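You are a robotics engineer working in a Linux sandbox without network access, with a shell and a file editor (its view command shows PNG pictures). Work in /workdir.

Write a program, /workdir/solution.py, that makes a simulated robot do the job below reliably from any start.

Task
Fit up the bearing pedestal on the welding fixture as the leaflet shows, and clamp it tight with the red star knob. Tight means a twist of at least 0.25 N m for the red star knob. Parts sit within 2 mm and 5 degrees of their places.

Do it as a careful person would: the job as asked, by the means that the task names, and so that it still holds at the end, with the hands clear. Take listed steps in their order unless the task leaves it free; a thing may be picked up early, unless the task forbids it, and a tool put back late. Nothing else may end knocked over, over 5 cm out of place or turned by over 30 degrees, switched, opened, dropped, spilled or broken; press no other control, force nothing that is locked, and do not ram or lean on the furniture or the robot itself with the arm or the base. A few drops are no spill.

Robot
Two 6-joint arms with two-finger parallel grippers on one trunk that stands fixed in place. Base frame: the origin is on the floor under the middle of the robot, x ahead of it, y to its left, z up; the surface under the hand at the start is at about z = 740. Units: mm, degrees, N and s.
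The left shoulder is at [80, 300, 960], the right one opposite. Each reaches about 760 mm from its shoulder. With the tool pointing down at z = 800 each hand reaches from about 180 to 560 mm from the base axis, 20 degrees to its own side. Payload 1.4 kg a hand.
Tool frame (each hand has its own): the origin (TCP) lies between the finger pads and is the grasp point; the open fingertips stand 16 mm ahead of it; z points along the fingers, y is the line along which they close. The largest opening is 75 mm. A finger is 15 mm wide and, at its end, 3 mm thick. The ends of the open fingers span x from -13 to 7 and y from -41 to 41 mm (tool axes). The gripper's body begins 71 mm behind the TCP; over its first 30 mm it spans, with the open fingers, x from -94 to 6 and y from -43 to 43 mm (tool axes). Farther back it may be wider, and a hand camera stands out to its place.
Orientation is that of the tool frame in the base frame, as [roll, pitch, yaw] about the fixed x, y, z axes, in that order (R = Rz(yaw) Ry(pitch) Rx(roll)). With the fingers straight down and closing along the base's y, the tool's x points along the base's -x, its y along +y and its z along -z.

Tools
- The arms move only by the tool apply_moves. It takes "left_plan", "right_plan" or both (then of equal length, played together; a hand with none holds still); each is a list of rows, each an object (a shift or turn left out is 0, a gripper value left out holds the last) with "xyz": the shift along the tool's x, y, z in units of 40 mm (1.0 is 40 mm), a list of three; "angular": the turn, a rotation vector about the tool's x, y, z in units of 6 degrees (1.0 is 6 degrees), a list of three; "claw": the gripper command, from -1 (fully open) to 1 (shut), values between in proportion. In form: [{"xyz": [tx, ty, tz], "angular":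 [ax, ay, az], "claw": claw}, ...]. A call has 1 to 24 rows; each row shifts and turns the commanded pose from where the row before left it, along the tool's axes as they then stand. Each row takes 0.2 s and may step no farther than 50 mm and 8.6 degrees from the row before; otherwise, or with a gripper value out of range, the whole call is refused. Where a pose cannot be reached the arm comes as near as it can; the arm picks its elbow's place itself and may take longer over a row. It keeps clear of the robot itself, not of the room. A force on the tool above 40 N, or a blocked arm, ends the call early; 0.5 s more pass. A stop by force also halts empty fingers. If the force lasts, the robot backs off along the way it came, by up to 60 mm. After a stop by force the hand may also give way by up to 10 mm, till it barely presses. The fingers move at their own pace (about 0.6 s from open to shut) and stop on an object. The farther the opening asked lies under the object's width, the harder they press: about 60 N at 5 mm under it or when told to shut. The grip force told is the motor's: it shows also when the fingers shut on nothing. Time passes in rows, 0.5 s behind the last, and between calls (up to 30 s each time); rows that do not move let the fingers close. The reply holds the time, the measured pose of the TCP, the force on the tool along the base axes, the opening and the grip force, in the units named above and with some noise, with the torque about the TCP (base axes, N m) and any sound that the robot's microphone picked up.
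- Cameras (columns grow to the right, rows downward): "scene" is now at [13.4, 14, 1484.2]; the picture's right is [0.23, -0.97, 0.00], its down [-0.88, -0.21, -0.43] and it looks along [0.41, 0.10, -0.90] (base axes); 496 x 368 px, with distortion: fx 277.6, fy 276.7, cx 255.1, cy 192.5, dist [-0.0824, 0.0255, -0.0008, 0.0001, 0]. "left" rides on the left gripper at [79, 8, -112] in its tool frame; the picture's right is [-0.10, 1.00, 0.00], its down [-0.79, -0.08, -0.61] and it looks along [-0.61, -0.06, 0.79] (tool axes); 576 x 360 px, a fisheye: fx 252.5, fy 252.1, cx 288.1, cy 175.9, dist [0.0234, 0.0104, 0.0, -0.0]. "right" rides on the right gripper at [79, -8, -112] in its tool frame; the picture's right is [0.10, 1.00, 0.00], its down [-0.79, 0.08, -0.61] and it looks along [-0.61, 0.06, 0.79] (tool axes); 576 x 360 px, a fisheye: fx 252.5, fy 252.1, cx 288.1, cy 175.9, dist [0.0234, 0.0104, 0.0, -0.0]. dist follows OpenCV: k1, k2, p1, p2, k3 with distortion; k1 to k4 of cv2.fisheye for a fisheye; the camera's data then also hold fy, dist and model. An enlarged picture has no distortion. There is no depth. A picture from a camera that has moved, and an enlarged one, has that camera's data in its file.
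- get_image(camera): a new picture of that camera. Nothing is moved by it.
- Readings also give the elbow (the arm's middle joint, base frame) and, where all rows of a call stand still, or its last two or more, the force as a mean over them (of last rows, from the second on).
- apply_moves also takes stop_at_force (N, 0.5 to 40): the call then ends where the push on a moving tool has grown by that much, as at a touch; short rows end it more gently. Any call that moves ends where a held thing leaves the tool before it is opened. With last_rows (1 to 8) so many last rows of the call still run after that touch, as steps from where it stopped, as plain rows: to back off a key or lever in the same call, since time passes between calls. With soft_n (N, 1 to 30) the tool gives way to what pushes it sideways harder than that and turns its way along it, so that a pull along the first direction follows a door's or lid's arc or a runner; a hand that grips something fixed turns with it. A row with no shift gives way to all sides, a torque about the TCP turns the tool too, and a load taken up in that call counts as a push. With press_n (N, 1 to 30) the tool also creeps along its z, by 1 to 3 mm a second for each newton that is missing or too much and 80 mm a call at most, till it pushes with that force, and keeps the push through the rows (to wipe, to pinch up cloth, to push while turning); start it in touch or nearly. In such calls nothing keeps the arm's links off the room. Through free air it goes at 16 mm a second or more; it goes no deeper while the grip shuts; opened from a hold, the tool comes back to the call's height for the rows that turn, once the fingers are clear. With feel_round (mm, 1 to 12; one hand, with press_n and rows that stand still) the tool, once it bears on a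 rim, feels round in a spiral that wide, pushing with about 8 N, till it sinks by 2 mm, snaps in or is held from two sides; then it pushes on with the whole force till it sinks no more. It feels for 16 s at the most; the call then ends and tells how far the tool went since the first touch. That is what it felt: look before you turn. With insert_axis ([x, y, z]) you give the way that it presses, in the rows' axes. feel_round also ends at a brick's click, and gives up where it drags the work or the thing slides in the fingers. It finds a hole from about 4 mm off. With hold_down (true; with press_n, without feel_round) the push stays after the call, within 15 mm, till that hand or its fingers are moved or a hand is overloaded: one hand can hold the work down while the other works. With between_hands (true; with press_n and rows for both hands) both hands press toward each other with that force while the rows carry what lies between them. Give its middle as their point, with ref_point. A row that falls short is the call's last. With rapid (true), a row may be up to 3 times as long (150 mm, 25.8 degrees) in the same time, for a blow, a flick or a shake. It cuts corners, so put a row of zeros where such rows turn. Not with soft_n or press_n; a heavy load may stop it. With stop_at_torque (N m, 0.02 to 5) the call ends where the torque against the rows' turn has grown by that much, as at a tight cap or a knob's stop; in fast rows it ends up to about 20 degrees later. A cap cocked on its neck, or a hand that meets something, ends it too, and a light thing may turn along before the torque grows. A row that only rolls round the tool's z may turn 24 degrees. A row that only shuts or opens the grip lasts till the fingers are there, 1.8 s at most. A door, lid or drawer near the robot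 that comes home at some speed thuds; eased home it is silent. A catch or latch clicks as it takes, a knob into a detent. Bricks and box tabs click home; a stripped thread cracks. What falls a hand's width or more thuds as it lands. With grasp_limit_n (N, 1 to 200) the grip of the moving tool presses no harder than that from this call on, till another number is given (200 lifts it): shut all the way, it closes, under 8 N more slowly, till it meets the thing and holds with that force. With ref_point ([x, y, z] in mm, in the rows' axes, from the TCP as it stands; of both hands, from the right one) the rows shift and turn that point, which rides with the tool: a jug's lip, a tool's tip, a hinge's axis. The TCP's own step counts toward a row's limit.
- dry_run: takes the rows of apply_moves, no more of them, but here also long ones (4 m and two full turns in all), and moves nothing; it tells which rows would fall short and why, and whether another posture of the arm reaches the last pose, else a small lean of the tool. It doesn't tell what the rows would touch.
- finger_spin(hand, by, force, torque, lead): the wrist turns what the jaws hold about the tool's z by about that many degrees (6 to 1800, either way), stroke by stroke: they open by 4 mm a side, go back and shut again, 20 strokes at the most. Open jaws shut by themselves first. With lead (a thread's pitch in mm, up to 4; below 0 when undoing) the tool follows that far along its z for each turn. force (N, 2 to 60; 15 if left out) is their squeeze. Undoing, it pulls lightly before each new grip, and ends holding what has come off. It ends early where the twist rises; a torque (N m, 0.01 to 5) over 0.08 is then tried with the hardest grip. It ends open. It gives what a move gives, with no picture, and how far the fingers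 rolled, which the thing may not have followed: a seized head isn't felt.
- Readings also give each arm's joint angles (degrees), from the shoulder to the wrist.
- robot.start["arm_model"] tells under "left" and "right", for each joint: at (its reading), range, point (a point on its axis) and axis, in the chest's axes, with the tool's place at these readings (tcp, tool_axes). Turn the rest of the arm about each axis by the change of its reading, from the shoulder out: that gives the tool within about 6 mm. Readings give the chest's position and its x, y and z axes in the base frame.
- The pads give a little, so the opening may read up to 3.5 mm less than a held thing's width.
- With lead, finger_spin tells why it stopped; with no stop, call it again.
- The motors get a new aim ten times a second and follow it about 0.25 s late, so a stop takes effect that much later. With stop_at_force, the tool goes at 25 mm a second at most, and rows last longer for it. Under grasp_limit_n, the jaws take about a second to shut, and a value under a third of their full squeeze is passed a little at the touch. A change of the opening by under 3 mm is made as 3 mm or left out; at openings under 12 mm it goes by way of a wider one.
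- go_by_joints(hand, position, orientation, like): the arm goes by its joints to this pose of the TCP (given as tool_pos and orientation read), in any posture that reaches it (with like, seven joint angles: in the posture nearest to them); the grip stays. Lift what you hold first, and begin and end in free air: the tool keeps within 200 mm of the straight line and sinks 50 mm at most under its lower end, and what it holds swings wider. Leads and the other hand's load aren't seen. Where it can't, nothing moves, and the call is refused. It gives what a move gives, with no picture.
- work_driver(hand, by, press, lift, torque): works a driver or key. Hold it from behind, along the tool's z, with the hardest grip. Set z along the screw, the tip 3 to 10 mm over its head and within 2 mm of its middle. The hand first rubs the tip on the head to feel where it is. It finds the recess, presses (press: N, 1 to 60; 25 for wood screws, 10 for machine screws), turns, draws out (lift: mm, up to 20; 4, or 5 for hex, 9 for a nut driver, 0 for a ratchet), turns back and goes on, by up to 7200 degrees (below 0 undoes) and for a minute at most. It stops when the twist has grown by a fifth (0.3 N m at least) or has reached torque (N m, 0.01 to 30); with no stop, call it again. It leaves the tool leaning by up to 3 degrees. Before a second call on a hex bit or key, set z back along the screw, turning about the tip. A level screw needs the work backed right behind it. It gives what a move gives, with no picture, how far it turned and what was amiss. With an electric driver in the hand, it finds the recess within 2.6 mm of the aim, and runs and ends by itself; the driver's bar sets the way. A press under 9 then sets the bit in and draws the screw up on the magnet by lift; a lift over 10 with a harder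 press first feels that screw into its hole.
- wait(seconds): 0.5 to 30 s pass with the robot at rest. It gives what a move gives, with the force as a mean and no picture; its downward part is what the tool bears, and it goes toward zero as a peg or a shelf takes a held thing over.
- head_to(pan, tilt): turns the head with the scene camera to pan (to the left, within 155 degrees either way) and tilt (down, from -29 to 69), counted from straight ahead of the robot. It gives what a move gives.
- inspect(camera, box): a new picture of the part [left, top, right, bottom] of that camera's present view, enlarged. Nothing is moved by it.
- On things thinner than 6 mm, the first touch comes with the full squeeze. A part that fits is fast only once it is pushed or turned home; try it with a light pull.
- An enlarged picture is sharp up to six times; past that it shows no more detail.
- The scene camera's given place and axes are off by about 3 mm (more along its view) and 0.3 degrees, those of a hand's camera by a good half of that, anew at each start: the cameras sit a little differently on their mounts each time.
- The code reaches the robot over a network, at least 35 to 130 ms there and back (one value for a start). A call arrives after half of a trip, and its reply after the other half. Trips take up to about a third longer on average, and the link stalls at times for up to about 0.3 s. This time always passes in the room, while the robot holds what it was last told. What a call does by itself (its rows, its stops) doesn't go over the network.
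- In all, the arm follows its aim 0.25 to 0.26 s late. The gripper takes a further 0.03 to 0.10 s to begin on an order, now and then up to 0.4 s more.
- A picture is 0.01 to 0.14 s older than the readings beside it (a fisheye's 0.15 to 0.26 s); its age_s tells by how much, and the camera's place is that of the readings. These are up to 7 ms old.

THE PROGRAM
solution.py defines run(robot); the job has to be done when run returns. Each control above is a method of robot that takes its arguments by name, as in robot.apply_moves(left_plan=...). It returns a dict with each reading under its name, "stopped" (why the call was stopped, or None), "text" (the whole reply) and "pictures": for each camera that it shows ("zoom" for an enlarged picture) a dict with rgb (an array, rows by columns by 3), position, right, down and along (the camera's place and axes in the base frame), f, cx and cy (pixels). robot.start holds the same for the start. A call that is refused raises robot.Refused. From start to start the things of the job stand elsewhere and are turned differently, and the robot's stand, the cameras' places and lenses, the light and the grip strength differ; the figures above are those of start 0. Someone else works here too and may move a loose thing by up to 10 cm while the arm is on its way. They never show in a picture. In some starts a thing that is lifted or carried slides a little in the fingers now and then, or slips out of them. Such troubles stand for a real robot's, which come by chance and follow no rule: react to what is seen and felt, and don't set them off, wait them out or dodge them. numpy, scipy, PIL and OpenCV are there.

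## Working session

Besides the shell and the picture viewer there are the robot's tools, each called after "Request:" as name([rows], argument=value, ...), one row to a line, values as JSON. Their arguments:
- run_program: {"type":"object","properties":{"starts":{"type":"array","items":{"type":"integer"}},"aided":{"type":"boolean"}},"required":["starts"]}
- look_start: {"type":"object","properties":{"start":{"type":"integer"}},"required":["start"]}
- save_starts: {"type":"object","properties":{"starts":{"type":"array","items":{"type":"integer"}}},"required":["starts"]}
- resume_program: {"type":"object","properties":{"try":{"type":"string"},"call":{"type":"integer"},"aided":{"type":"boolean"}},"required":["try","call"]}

Start 0 reads:
t: 0.0
left_tool_pos: [399.8, 300.7, 885.2]
left_orientation: [179.6, 0.4, 179.3]
left_ft_force: [-0.4, -0.7, 0.2]
left_torque: [-0.02, -0.02, -0.02]
left_opening: 74.9
left_gripper_force: 0.0
left_joint angles: [0.1, 26.9, 0.0, 92.8, 59.8, 90.4, -0.6]
left_elbow: [199.9, 300.1, 1194.8]
right_tool_pos: [400.1, -299.3, 884.7]
right_orientation: [180.0, 0.5, -179.4]
right_ft_force: [-0.1, -0.1, 0.8]
right_torque: [0.01, -0.03, -0.03]
right_opening: 74.9
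right_gripper_force: 0.1
right_joint angles: [0.1, 26.9, 0.0, 93.0, 59.6, 90.0, -0.4]
right_elbow: [200.1, -299.9, 1195.1]
chest position: [0.0, -0.2, 959.9]
chest axes: [[1.0, 0.0, 0.0], [0.0, 1.0, 0.0], [0.0, 0.0, 1.0]]
head pan, tilt: [13.3, 64.8]
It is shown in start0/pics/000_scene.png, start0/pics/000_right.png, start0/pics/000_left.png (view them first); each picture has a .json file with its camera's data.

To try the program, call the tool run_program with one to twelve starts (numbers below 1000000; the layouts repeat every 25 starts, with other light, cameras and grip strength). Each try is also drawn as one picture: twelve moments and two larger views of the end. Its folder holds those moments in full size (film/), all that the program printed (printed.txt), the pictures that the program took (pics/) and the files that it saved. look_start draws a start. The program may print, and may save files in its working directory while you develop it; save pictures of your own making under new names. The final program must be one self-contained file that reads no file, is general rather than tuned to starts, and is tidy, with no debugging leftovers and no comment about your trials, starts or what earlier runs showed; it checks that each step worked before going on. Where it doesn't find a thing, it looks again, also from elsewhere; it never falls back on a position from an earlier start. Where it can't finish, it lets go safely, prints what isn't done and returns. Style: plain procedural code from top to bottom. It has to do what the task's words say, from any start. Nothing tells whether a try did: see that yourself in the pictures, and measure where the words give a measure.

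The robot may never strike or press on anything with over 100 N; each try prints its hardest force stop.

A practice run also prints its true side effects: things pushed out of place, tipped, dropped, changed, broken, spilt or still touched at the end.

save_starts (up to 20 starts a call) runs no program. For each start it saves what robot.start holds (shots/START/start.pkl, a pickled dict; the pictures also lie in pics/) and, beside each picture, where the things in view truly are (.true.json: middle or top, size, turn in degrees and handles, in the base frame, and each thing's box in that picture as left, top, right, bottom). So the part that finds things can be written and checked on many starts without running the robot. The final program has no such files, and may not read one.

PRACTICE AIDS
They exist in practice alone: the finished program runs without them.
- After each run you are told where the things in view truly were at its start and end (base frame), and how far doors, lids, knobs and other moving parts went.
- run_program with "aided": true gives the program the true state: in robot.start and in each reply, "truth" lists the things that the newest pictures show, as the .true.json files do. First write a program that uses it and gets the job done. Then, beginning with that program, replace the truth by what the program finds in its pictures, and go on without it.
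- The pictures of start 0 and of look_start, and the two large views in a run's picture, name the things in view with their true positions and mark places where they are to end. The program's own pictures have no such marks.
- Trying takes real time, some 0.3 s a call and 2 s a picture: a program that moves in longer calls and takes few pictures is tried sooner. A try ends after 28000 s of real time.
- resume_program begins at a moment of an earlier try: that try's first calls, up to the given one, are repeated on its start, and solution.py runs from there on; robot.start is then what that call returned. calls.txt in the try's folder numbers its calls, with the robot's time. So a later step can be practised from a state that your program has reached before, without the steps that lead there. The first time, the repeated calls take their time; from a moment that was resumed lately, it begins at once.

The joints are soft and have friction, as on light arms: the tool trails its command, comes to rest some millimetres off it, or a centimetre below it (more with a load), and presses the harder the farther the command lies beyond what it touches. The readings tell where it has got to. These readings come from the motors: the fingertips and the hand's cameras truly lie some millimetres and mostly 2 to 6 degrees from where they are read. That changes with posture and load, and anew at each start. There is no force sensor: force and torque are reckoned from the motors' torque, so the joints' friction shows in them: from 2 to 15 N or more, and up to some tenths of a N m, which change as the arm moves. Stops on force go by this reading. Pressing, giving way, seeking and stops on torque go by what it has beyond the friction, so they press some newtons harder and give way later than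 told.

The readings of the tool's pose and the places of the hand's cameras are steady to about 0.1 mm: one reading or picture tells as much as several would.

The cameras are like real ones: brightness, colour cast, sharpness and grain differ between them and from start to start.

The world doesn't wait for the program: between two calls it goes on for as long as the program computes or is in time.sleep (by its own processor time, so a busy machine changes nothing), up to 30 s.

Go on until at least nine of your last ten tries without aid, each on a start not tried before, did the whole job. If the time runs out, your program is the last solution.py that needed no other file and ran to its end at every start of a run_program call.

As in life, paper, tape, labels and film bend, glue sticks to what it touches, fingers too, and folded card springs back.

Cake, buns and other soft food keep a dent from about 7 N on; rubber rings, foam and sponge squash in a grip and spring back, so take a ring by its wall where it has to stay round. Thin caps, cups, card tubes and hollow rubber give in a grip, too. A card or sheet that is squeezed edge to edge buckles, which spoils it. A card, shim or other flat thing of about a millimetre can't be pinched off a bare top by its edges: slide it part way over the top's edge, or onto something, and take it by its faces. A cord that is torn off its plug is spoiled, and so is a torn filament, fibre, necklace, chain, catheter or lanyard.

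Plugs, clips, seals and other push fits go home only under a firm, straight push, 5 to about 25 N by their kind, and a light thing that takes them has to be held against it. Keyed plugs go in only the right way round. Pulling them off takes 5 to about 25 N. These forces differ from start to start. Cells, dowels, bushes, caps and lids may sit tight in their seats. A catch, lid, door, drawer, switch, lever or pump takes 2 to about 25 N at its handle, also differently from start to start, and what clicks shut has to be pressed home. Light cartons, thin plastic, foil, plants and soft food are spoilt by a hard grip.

```bash
cd /workdir; ls -laR . | head -50; cat start0/pics/*.json; nproc; python3 -c "import cv2, scipy, numpy; print(cv2.__version__, scipy.__version__, numpy.__version__)"
```

```text
.:
total 16
drwxr-xr-x  4 agent agent 4096 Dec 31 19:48 .
drwxr-xr-x 22 root  root  4096 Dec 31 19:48 ..
drwxr-xr-x  2 agent agent 4096 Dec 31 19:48 pics
drwxr-xr-x  3 agent agent 4096 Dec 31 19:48 start0

./pics:
total 8
drwxr-xr-x 2 agent agent 4096 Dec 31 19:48 .
drwxr-xr-x 4 agent agent 4096 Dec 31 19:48 ..

./start0:
total 12
drwxr-xr-x 3 agent agent 4096 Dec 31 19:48 .
drwxr-xr-x 4 agent agent 4096 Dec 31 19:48 ..
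drwxr-xr-x 2 agent agent 4096 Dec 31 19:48 pics

./start0/pics:
total 972
drwxr-xr-x 2 agent agent   4096 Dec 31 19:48 .
drwxr-xr-x 3 agent agent   4096 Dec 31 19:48 ..
-rw-r--r-- 1 agent agent    264 Jan  1  1970 000_left.json
-rw-r--r-- 1 agent agent 367055 Jan  1  1970 000_left.png
-rw-r--r-- 1 agent agent    264 Jan  1  1970 000_right.json
-rw-r--r-- 1 agent agent 325087 Jan  1  1970 000_right.png
-rw-r--r-- 1 agent agent    271 Jan  1  1970 000_scene.json
-rw-r--r-- 1 agent agent 274545 Jan  1  1970 000_scene.png
{"position": [320.4, 308.7, 997.7], "right": [0.1107, 0.9938, 0.008], "down": [0.7818, -0.0921, 0.6167], "along": [0.6136, -0.062, -0.7872], "f": 252.5, "cx": 288.1, "cy": 175.9, "fy": 252.1, "dist": [0.0234, 0.0104, 0.0, -0.0], "model": "fisheye", "age_s": 0.224}{"position": [320.5, -307.9, 995.3], "right": [-0.1071, 0.9942, 0.0002], "down": [0.7815, 0.084, 0.6182], "along": [0.6147, 0.0663, -0.786], "f": 252.5, "cx": 288.1, "cy": 175.9, "fy": 252.1, "dist": [0.0234, 0.0104, 0.0, -0.0], "model": "fisheye", "age_s": 0.166}{"position": [13.4, 14.0, 1484.2], "right": [0.2298, -0.9732, 0.0], "down": [-0.8803, -0.2079, -0.4264], "along": [0.415, 0.098, -0.9045], "f": 277.6, "cx": 255.1, "cy": 192.5, "fy": 276.7, "dist": [-0.0824, 0.0255, -0.0008, 0.0001, 0], "model": "radial", "age_s": 0.033}2
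4.12.0 1.16.1 2.3.5
```

View /workdir/start0/pics/000_scene.png

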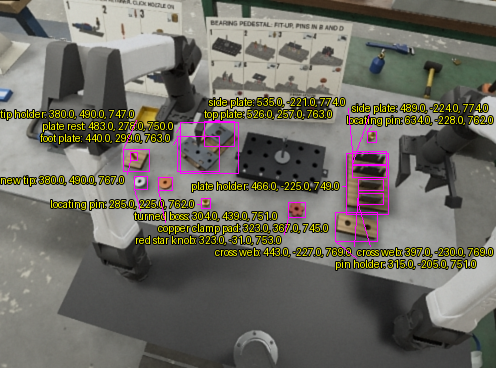

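View /workdir/start0/pics/000_right.png

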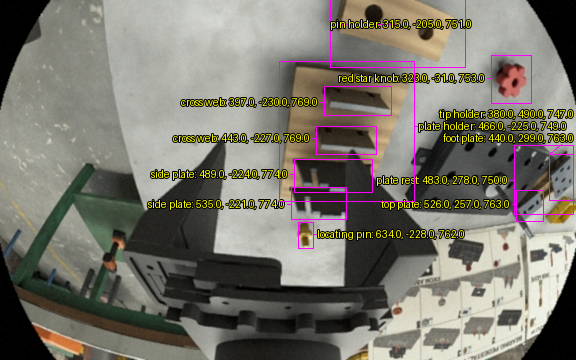

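View /workdir/start0/pics/000_left.png

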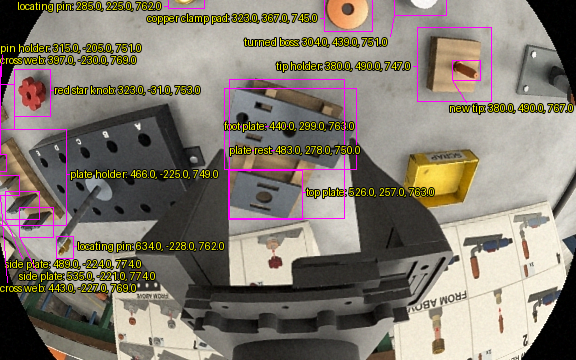

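```bash
cd /workdir; cat > solution.py <<'EOF'
import numpy as np, cv2
def save(n,p):
    cv2.imwrite(n, p['rgb'][:,:,::-1])
def run(robot):
    print(robot.start.keys())
    for k,v in robot.start.items():
        if k not in('pictures',): print(k, v)
    print({k:{kk:(vv if kk!='rgb' else vv.shape) for kk,vv in v.items()} for k,v in robot.start['pictures'].items()})
    r=robot.head_to(pan=0,tilt=42)
    print(r['text'])
    r=robot.get_image(camera='scene')
    print(r.keys()); print(r['text'])
    r=robot.inspect(camera='scene',box=[130,100,330,250])
    print({k:{kk:(vv if kk!='rgb' else vv.shape) for kk,vv in v.items()} for k,v in r['pictures'].items()})
    print(r['text'])
EOF
```

```text
(no output)
```

Request:
run_program(starts=[0], aided=true)

```text
start 0: the program ran to its end; ended at 1 s after 3 calls; force stops 0; side effects: none; picture: runs/001_start0/film.png
truly, at the start (base frame, mm): locating pin middle [285.0, 225.0, 762.0], turned -144.0 degrees; locating pin middle [634.0, -228.0, 762.0], turned 142.0 degrees; foot plate middle [440.0, 299.0, 763.0], turned -116.0 degrees; top plate middle [526.0, 257.0, 763.0], turned -116.0 degrees; side plate middle [489.0, -224.0, 774.0], turned -86.0 degrees; cross web middle [397.0, -230.0, 769.0], turned -86.0 degrees; side plate middle [535.0, -221.0, 774.0], turned -86.0 degrees; cross web middle [443.0, -227.0, 769.0], turned -86.0 degrees; turned boss middle [304.0, 439.0, 751.0], turned -27.0 degrees; copper clamp pad middle [323.0, 367.0, 745.0], turned 9.0 degrees; red star knob middle [323.0, -31.0, 753.0], turned -131.0 degrees; plate rest middle [483.0, 278.0, 750.0], turned -116.0 degrees; plate holder middle [466.0, -225.0, 749.0], turned -86.0 degrees; pin holder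 middle [315.0, -205.0, 751.0], turned -90.0 degrees; new tip middle [380.0, 490.0, 767.0], turned -90.0 degrees; tip holder middle [380.0, 490.0, 747.0], turned -90.0 degrees
truly, at the end (base frame, mm): locating pin middle [285.0, 225.0, 762.0], turned -144.0 degrees; locating pin middle [634.0, -228.0, 762.0], turned 142.0 degrees; foot plate middle [440.0, 299.0, 763.0], turned -116.0 degrees; top plate middle [526.0, 257.0, 763.0], turned -116.0 degrees; side plate middle [489.0, -224.0, 774.0], turned -86.0 degrees; cross web middle [397.0, -230.0, 769.0], turned -86.0 degrees; side plate middle [535.0, -221.0, 774.0], turned -86.0 degrees; cross web middle [443.0, -227.0, 769.0], turned -86.0 degrees; turned boss middle [304.0, 439.0, 751.0], turned -27.0 degrees; copper clamp pad middle [323.0, 367.0, 745.0], turned 9.0 degrees; red star knob middle [323.0, -31.0, 753.0], turned -131.0 degrees; plate rest middle [483.0, 278.0, 750.0], turned -116.0 degrees; plate holder middle [466.0, -225.0, 749.0], turned -86.0 degrees; pin holder middle [315.0, -205.0, 751.0], turned -90.0 degrees; new tip middle [380.0, 490.0, 767.0], turned -90.0 degrees; tip holder middle [380.0, 490.0, 747.0], turned -90.0 degrees
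 [442.8, -299.1, 56.0]], 'axis': [[0.0, 0.0, 1.0], [-0.0023, 1.0, 0.0], [0.0, 0.0, 0.0], [-0.0023, 1.0, 0.0], [-0.0023, 1.0, 0.0], [-1.0, -0.0023, -0.0088], [0.0088, 0.0003, -1.0]], 'slides': [False, False, False, False, False, False, False], 'tcp': [400.0, -299.5, -75.4], 'tool_axes': [[-0.9999, -0.0099, -0.0088], [-0.0099, 1.0, 0.0002], [0.0088, 0.0003, -1.0]]}}
{'scene': {'position': array([  13.4,   14. , 1484.2]), 'right': array([ 0.2298, -0.9732,  0.    ]), 'down': array([-0.8803, -0.2079, -0.4264]), 'along': array([ 0.415 ,  0.098 , -0.9045]), 'f': 277.6, 'cx': 255.1, 'cy': 192.5, 'fy': 276.7, 'dist': array([-0.0824,  0.0255, -0.0008,  0.0001,  0.    ]), 'model': 'radial', 'age_s': 0.033, 'rgb': (368, 496, 3)}, 'right': {'position': array([ 320.5, -307.9,  995.3]), 'right': array([-1.071e-01,  9.942e-01,  2.000e-04]), 'down': array([0.7815, 0.084 , 0.6182]), 'along': array([ 0.6147,  0.0663, -0.786 ]), 'f': 252.5, 'cx': 288.1, 'cy': 175.9, 'fy': 252.1, 'dist': array([ 0.0234,  0.0104,  0.    , -0.    ]), 'model': 'fisheye', 'age_s': 0.166, 'rgb': (360, 576, 3)}, 'left': {'position': array([320.4, 308.7, 997.7]), 'right': array([0.1107, 0.9938, 0.008 ]), 'down': array([ 0.7818, -0.0921,  0.6167]), 'along': array([ 0.6136, -0.062 , -0.7872]), 'f': 252.5, 'cx': 288.1, 'cy': 175.9, 'fy': 252.1, 'dist': array([ 0.0234,  0.0104,  0.    , -0.    ]), 'model': 'fisheye', 'age_s': 0.224, 'rgb': (360, 576, 3)}}
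t: 1.3
left_tool_pos: [399.8, 300.6, 885.2]
left_orientation: [179.6, 0.4, 179.2]
left_ft_force: [0.1, 0.3, -1.1]
left_torque: [0.01, 0.0, 0.03]
left_opening: 74.9
left_gripper_force: 0.0
left_joint angles: [0.2, 26.9, 0.0, 92.8, 59.8, 90.4, -0.6]
left_elbow: [199.9, 300.1, 1194.8]
right_tool_pos: [400.1, -299.3, 884.7]
right_orientation: [180.0, 0.5, -179.4]
right_ft_force: [-0.2, -0.2, 0.3]
right_torque: [-0.03, -0.01, -0.03]
right_opening: 74.9
right_gripper_force: 0.1
right_joint angles: [0.1, 26.9, 0.0, 93.0, 59.6, 90.0, -0.4]
right_elbow: [199.1, -299.8, 1195.0]
chest position: [0.0, -0.2, 959.9]
chest axes: [[1.0, 0.0, 0.0], [0.0, 1.0, 0.0], [0.0, 0.0, 1.0]]
head pan, tilt: [0.0, 42.0]
dict_keys(['stopped', 'text', 'taken', 'truth', 'pictures'])
taken
{'zoom': {'position': array([  37.6,    0. , 1513.3]), 'right': array([ 0., -1.,  0.]), 'down': array([-0.6692,  0.    , -0.7431]), 'along': array([ 0.7431,  0.    , -0.6692]), 'f': 665.2, 'cx': 310.5, 'cy': 227.6, 'age_s': 0.056, 'rgb': (369, 496, 3)}}
2.40 times; it has an f, cx and cy of its own
```

Request:
save_starts(starts=[0,1,2,3,4,5,6,7,8,9,10,11,12,13,14,15,16,17,18,19])

```text
shots/0: start.pkl, pics/000_scene.true.json, pics/000_right.true.json, pics/000_left.true.json
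shots/1: start.pkl, pics/000_scene.true.json, pics/000_right.true.json, pics/000_left.true.json
shots/2: start.pkl, pics/000_scene.true.json, pics/000_right.true.json, pics/000_left.true.json
shots/3: start.pkl, pics/000_scene.true.json, pics/000_right.true.json, pics/000_left.true.json
shots/4: start.pkl, pics/000_scene.true.json, pics/000_right.true.json, pics/000_left.true.json
shots/5: start.pkl, pics/000_scene.true.json, pics/000_right.true.json, pics/000_left.true.json
shots/6: start.pkl, pics/000_scene.true.json, pics/000_right.true.json, pics/000_left.true.json
shots/7: start.pkl, pics/000_scene.true.json, pics/000_right.true.json, pics/000_left.true.json
shots/8: start.pkl, pics/000_scene.true.json, pics/000_right.true.json, pics/000_left.true.json
shots/9: start.pkl, pics/000_scene.true.json, pics/000_right.true.json, pics/000_left.true.json
shots/10: start.pkl, pics/000_scene.true.json, pics/000_right.true.json, pics/000_left.true.json
shots/11: start.pkl, pics/000_scene.true.json, pics/000_right.true.json, pics/000_left.true.json
shots/12: start.pkl, pics/000_scene.true.json, pics/000_right.true.json, pics/000_left.true.json
shots/13: start.pkl, pics/000_scene.true.json, pics/000_right.true.json, pics/000_left.true.json
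shots/14: start.pkl, pics/000_scene.true.json, pics/000_right.true.json, pics/000_left.true.json
shots/15: start.pkl, pics/000_scene.true.json, pics/000_right.true.json, pics/000_left.true.json
shots/16: start.pkl, pics/000_scene.true.json, pics/000_right.true.json, pics/000_left.true.json
shots/17: start.pkl, pics/000_scene.true.json, pics/000_right.true.json, pics/000_left.true.json
shots/18: start.pkl, pics/000_scene.true.json, pics/000_right.true.json, pics/000_left.true.json
shots/19: start.pkl, pics/000_scene.true.json, pics/000_right.true.json, pics/000_left.true.json
```

```bash
cd /workdir; ls -R runs/001_start0; cat runs/001_start0/printed.txt | head -40 | cut -c1-3000; cat shots/0/pics/000_scene.true.json
```

```text
runs/001_start0:
calls.txt
film
film.png
pics
printed.txt
solution.py

runs/001_start0/film:
00_0s.png
01_0s.png
02_0s.png
03_1s.png
04_1s.png
05_1s.png
06_1s.png
07_1s.png
08_1s.png
09_1s.png
10_1s.png
11_1s.png

runs/001_start0/pics:
000_left.json
000_left.png
000_right.json
000_right.png
000_scene.json
000_scene.png
002_scene.json
002_scene.png
003_zoom.json
003_zoom.png
dict_keys(['stopped', 'text', 't', 'left_tool_pos', 'left_orientation', 'left_ft_force', 'left_torque', 'left_opening', 'left_gripper_force', 'left_joint angles', 'left_elbow', 'right_tool_pos', 'right_orientation', 'right_ft_force', 'right_torque', 'right_opening', 'right_gripper_force', 'right_joint angles', 'right_elbow', 'chest position', 'chest axes', 'head pan, tilt', 'truth', 'pictures', 'arm_model'])
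stopped None
text t: 0.0
left_tool_pos: [399.8, 300.7, 885.2]
left_orientation: [179.6, 0.4, 179.3]
left_ft_force: [-0.4, -0.7, 0.2]
left_torque: [-0.02, -0.02, -0.02]
left_opening: 74.9
left_gripper_force: 0.0
left_joint angles: [0.1, 26.9, 0.0, 92.8, 59.8, 90.4, -0.6]
left_elbow: [199.9, 300.1, 1194.8]
right_tool_pos: [400.1, -299.3, 884.7]
right_orientation: [180.0, 0.5, -179.4]
right_ft_force: [-0.1, -0.1, 0.8]
right_torque: [0.01, -0.03, -0.03]
right_opening: 74.9
right_gripper_force: 0.1
right_joint angles: [0.1, 26.9, 0.0, 93.0, 59.6, 90.0, -0.4]
right_elbow: [200.1, -299.9, 1195.1]
chest position: [0.0, -0.2, 959.9]
chest axes: [[1.0, 0.0, 0.0], [0.0, 1.0, 0.0], [0.0, 0.0, 1.0]]
head pan, tilt: [13.3, 64.8]
t 0.0
left_tool_pos [399.8, 300.7, 885.2]
left_orientation [179.6, 0.4, 179.3]
left_ft_force [-0.4, -0.7, 0.2]
left_torque [-0.02, -0.02, -0.02]
left_opening 74.9
left_gripper_force 0.0
left_joint angles [0.1, 26.9, 0.0, 92.8, 59.8, 90.4, -0.6]
left_elbow [199.9, 300.1, 1194.8]
right_tool_pos [400.1, -299.3, 884.7]
right_orientation [180.0, 0.5, -179.4]
right_ft_force [-0.1, -0.1, 0.8]
right_torque [0.01, -0.03, -0.03]
right_opening 74.9
right_gripper_force 0.1
right_joint angles [0.1, 26.9, 0.0, 93.0, 59.6, 90.0, -0.4]
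right_elbow [200.1, -299.9, 1195.1]
chest position [0.0, -0.2, 959.9]
{"time_s": 0.0, "things": [{"name": "locating pin", "centre": [285.0, 225.0, 762.0], "size": [24.0, 24.0, 44.0], "yaw": -144.0, "tilt": 0, "foot_top_z": [740.0, 784.0], "box": [201, 198, 210, 208]}, {"name": "locating pin", "centre": [634.0, -228.0, 762.0], "size": [24.0, 24.0, 44.0], "yaw": 142.0, "tilt": 0, "foot_top_z": [740.0, 784.0], "box": [367, 131, 376, 142]}, {"name": "foot plate", "centre": [440.0, 299.0, 763.0], "size": [128.0, 58.0, 6.0], "yaw": -116.0, "tilt": 0, "foot_top_z": [760.0, 766.0], "box": [177, 136, 219, 171]}, {"name": "top plate", "centre": [526.0, 257.0, 763.0], "size": [80.0, 58.0, 6.0], "yaw": -116.0, "tilt": 0, "foot_top_z": [760.0, 766.0], "box": [204, 121, 234, 146]}, {"name": "side plate", "centre": [489.0, -224.0, 774.0], "size": [96.0, 6.0, 59.0], "yaw": -86.0, "tilt": 0, "foot_top_z": [745.0, 804.0], "box": [352, 164, 386, 177]}, {"name": "cross web", "centre": [397.0, -230.0, 769.0], "size": [58.0, 6.0, 48.0], "yaw": -86.0, "tilt": 0, "foot_top_z": [745.0, 793.0], "box": [358, 193, 383, 204]}, {"name": "side plate", "centre": [535.0, -221.0, 774.0], "size": [96.0, 6.0, 59.0], "yaw": -86.0, "tilt": 0, "foot_top_z": [745.0, 804.0], "box": [352, 151, 386, 165]}, {"name": "cross web", "centre": [443.0, -227.0, 769.0], "size": [58.0, 6.0, 48.0], "yaw": -86.0, "tilt": 0, "foot_top_z": [745.0, 793.0], "box": [358, 179, 383, 190]}, {"name": "turned boss", "centre": [304.0, 439.0, 751.0], "size": [34.0, 34.0, 22.0], "yaw": -27.0, "tilt": 0, "foot_top_z": [740.0, 761.0], "box": [134, 176, 147, 189]}, {"name": "copper clamp pad", "centre": [323.0, 367.0, 745.0], "size": [40.0, 40.0, 10.0], "yaw": 9.0, "tilt": 0, "foot_top_z": [740.0, 750.0], "box": [158, 177, 172, 190]}, {"name":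 "red star knob", "centre": [323.0, -31.0, 753.0], "size": [46.0, 41.0, 26.0], "yaw": -131.0, "tilt": 0, "foot_top_z": [740.0, 766.0], "box": [288, 202, 305, 217]}, {"name": "plate rest", "centre": [483.0, 278.0, 750.0], "size": [100.0, 170.0, 20.0], "yaw": -116.0, "tilt": 0, "foot_top_z": [740.0, 760.0], "box": [180, 122, 238, 173]}, {"name": "plate holder", "centre": [466.0, -225.0, 749.0], "size": [120.0, 180.0, 19.0], "yaw": -86.0, "tilt": 0, "foot_top_z": [740.0, 759.0], "box": [346, 153, 388, 214]}, {"name": "pin holder", "centre": [315.0, -205.0, 751.0], "size": [110.0, 50.0, 22.0], "yaw": -90.0, "tilt": 0, "foot_top_z": [740.0, 762.0], "box": [335, 212, 377, 241]}, {"name": "new tip", "centre": [380.0, 490.0, 767.0], "size": [13.0, 13.0, 43.0], "yaw": -90.0, "tilt": 0, "foot_top_z": [746.0, 789.0], "box": [130, 152, 137, 160]}, {"name": "tip holder", "centre": [380.0, 490.0, 747.0], "size": [60.0, 60.0, 15.0], "yaw": -90.0, "tilt": 0, "foot_top_z": [740.0, 755.0], "box": [123, 149, 149, 171]}]}
```

View /workdir/runs/001_start0/film.png

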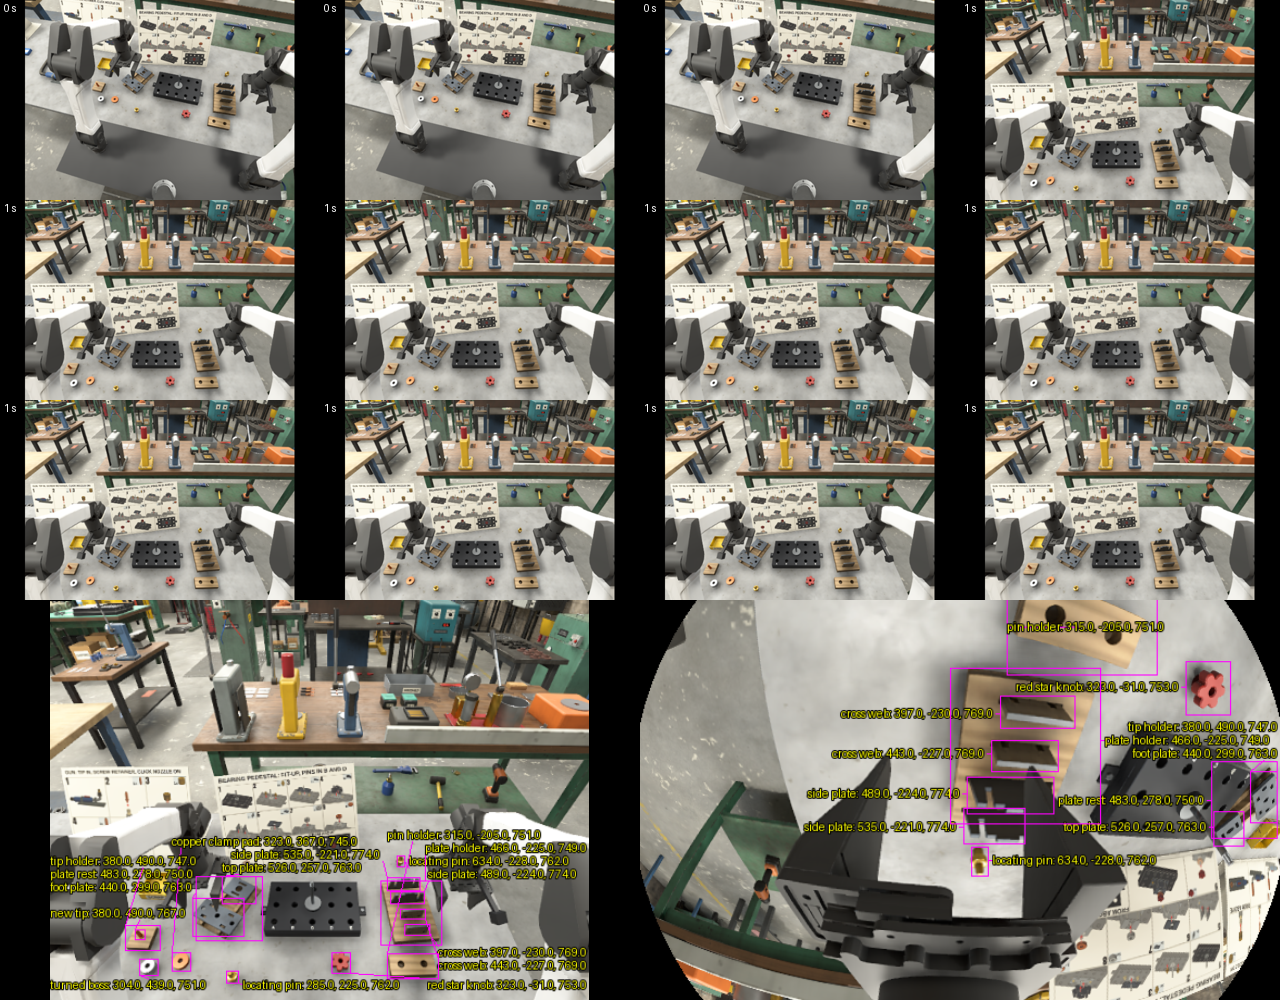

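```bash
cd /workdir; cat > solution.py <<'EOF'
import numpy as np, cv2
def run(robot):
    r=robot.head_to(pan=5,tilt=52)
    r=robot.get_image(camera='scene')
    r=robot.head_to(pan=13.3,tilt=64.8)
    r=robot.inspect(camera='scene',box=[200,10,360,128])
    for b in ([200,12,282,73],[240,12,322,73],[278,12,360,73],[200,65,282,126],[240,65,322,126],[278,65,360,126],[235,125,335,200],[165,115,248,177],[330,140,412,201],[330,185,412,246],[120,145,202,206],[260,170,342,231]):
        r=robot.inspect(camera='scene',box=b)
EOF
python3 - <<'EOF'
import cv2,numpy as np
ims=[cv2.imread(f'/workdir/shots/{i}/pics/000_scene.png') for i in range(20)]
for k in range(2):
    a=np.vstack([np.hstack(ims[k*9+j*3:k*9+j*3+3]) for j in range(3)])
    cv2.imwrite(f'/tmp/m{k}.png',a)
EOF
```

```text
(no output)
```

Request:
run_program(starts=[0])

```text
start 0: the program ran to its end; ended at 3 s after 16 calls; force stops 0; side effects: none; picture: runs/003_start0/film.png
truly, at the start (base frame, mm): locating pin middle [285.0, 225.0, 762.0], turned -144.0 degrees; locating pin middle [634.0, -228.0, 762.0], turned 142.0 degrees; foot plate middle [440.0, 299.0, 763.0], turned -116.0 degrees; top plate middle [526.0, 257.0, 763.0], turned -116.0 degrees; side plate middle [489.0, -224.0, 774.0], turned -86.0 degrees; cross web middle [397.0, -230.0, 769.0], turned -86.0 degrees; side plate middle [535.0, -221.0, 774.0], turned -86.0 degrees; cross web middle [443.0, -227.0, 769.0], turned -86.0 degrees; turned boss middle [304.0, 439.0, 751.0], turned -27.0 degrees; copper clamp pad middle [323.0, 367.0, 745.0], turned 9.0 degrees; red star knob middle [323.0, -31.0, 753.0], turned -131.0 degrees; plate rest middle [483.0, 278.0, 750.0], turned -116.0 degrees; plate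 holder middle [466.0, -225.0, 749.0], turned -86.0 degrees; pin holder middle [315.0, -205.0, 751.0], turned -90.0 degrees; new tip middle [380.0, 490.0, 767.0], turned -90.0 degrees; tip holder middle [380.0, 490.0, 747.0], turned -90.0 degrees
truly, at the end (base frame, mm): locating pin middle [285.0, 225.0, 762.0], turned -144.0 degrees; locating pin middle [634.0, -228.0, 762.0], turned 142.0 degrees; foot plate middle [440.0, 299.0, 763.0], turned -116.0 degrees; top plate middle [526.0, 257.0, 763.0], turned -116.0 degrees; side plate middle [489.0, -224.0, 774.0], turned -86.0 degrees; cross web middle [397.0, -230.0, 769.0], turned -86.0 degrees; side plate middle [535.0, -221.0, 774.0], turned -86.0 degrees; cross web middle [443.0, -227.0, 769.0], turned -86.0 degrees; turned boss middle [304.0, 439.0, 751.0], turned -27.0 degrees; copper clamp pad middle [323.0, 367.0, 745.0], turned 9.0 degrees; red star knob middle [323.0, -31.0, 753.0], turned -131.0 degrees; plate rest middle [483.0, 278.0, 750.0], turned -116.0 degrees; plate holder middle [466.0, -225.0, 749.0], turned -86.0 degrees; pin holder middle [315.0, -205.0, 751.0], turned -90.0 degrees; new tip middle [380.0, 490.0, 767.0], turned -90.0 degrees; tip holder middle [380.0, 490.0, 747.0], turned -90.0 degrees
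```

View /tmp/m0.png

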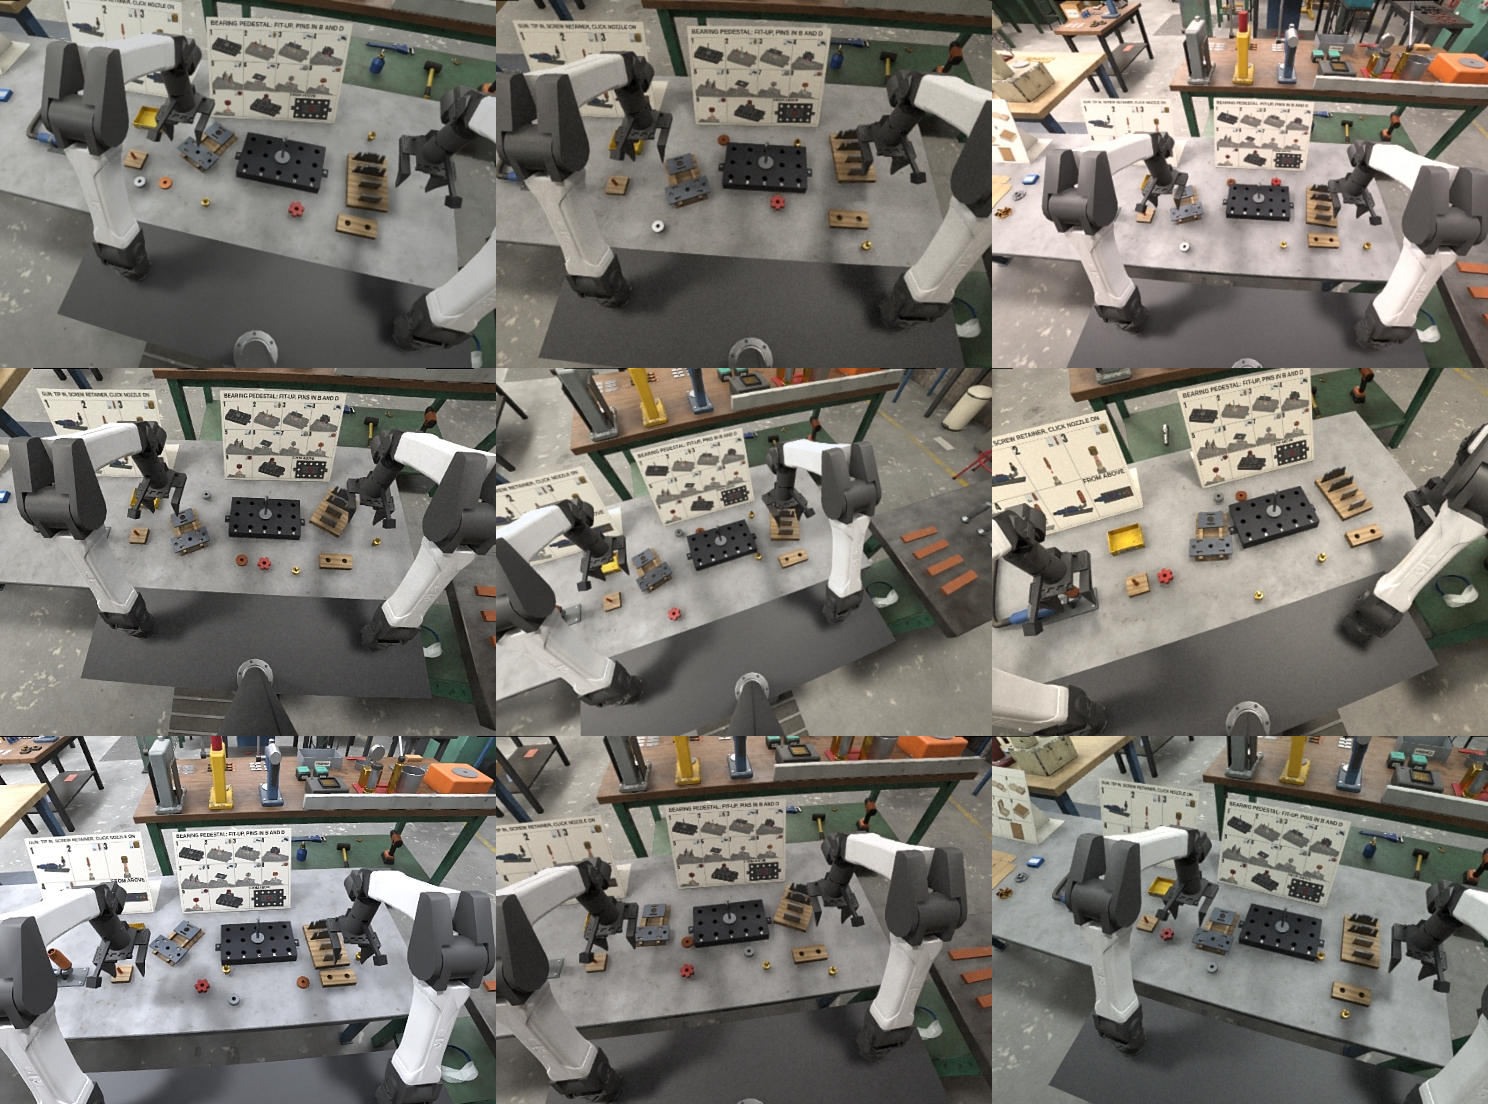

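```bash
cd /workdir; ls runs/003_start0/pics; python3 - <<'EOF'
import cv2,numpy as np,glob
fs=sorted(glob.glob('/workdir/runs/003_start0/pics/*zoom.png'))
ims=[cv2.resize(cv2.imread(f),(496,368)) for f in fs]
cv2.imwrite('/tmp/a.png',np.vstack([np.hstack(ims[1:4]),np.hstack(ims[4:7])]))
cv2.imwrite('/tmp/b.png',np.vstack([np.hstack(ims[7:10]),np.hstack(ims[10:13])]))
EOF
```

```text
000_left.json
000_left.png
000_right.json
000_right.png
000_scene.json
000_scene.png
002_scene.json
002_scene.png
004_zoom.json
004_zoom.png
005_zoom.json
005_zoom.png
006_zoom.json
006_zoom.png
007_zoom.json
007_zoom.png
008_zoom.json
008_zoom.png
009_zoom.json
009_zoom.png
010_zoom.json
010_zoom.png
011_zoom.json
011_zoom.png
012_zoom.json
012_zoom.png
013_zoom.json
013_zoom.png
014_zoom.json
014_zoom.png
015_zoom.json
015_zoom.png
016_zoom.json
016_zoom.png
```

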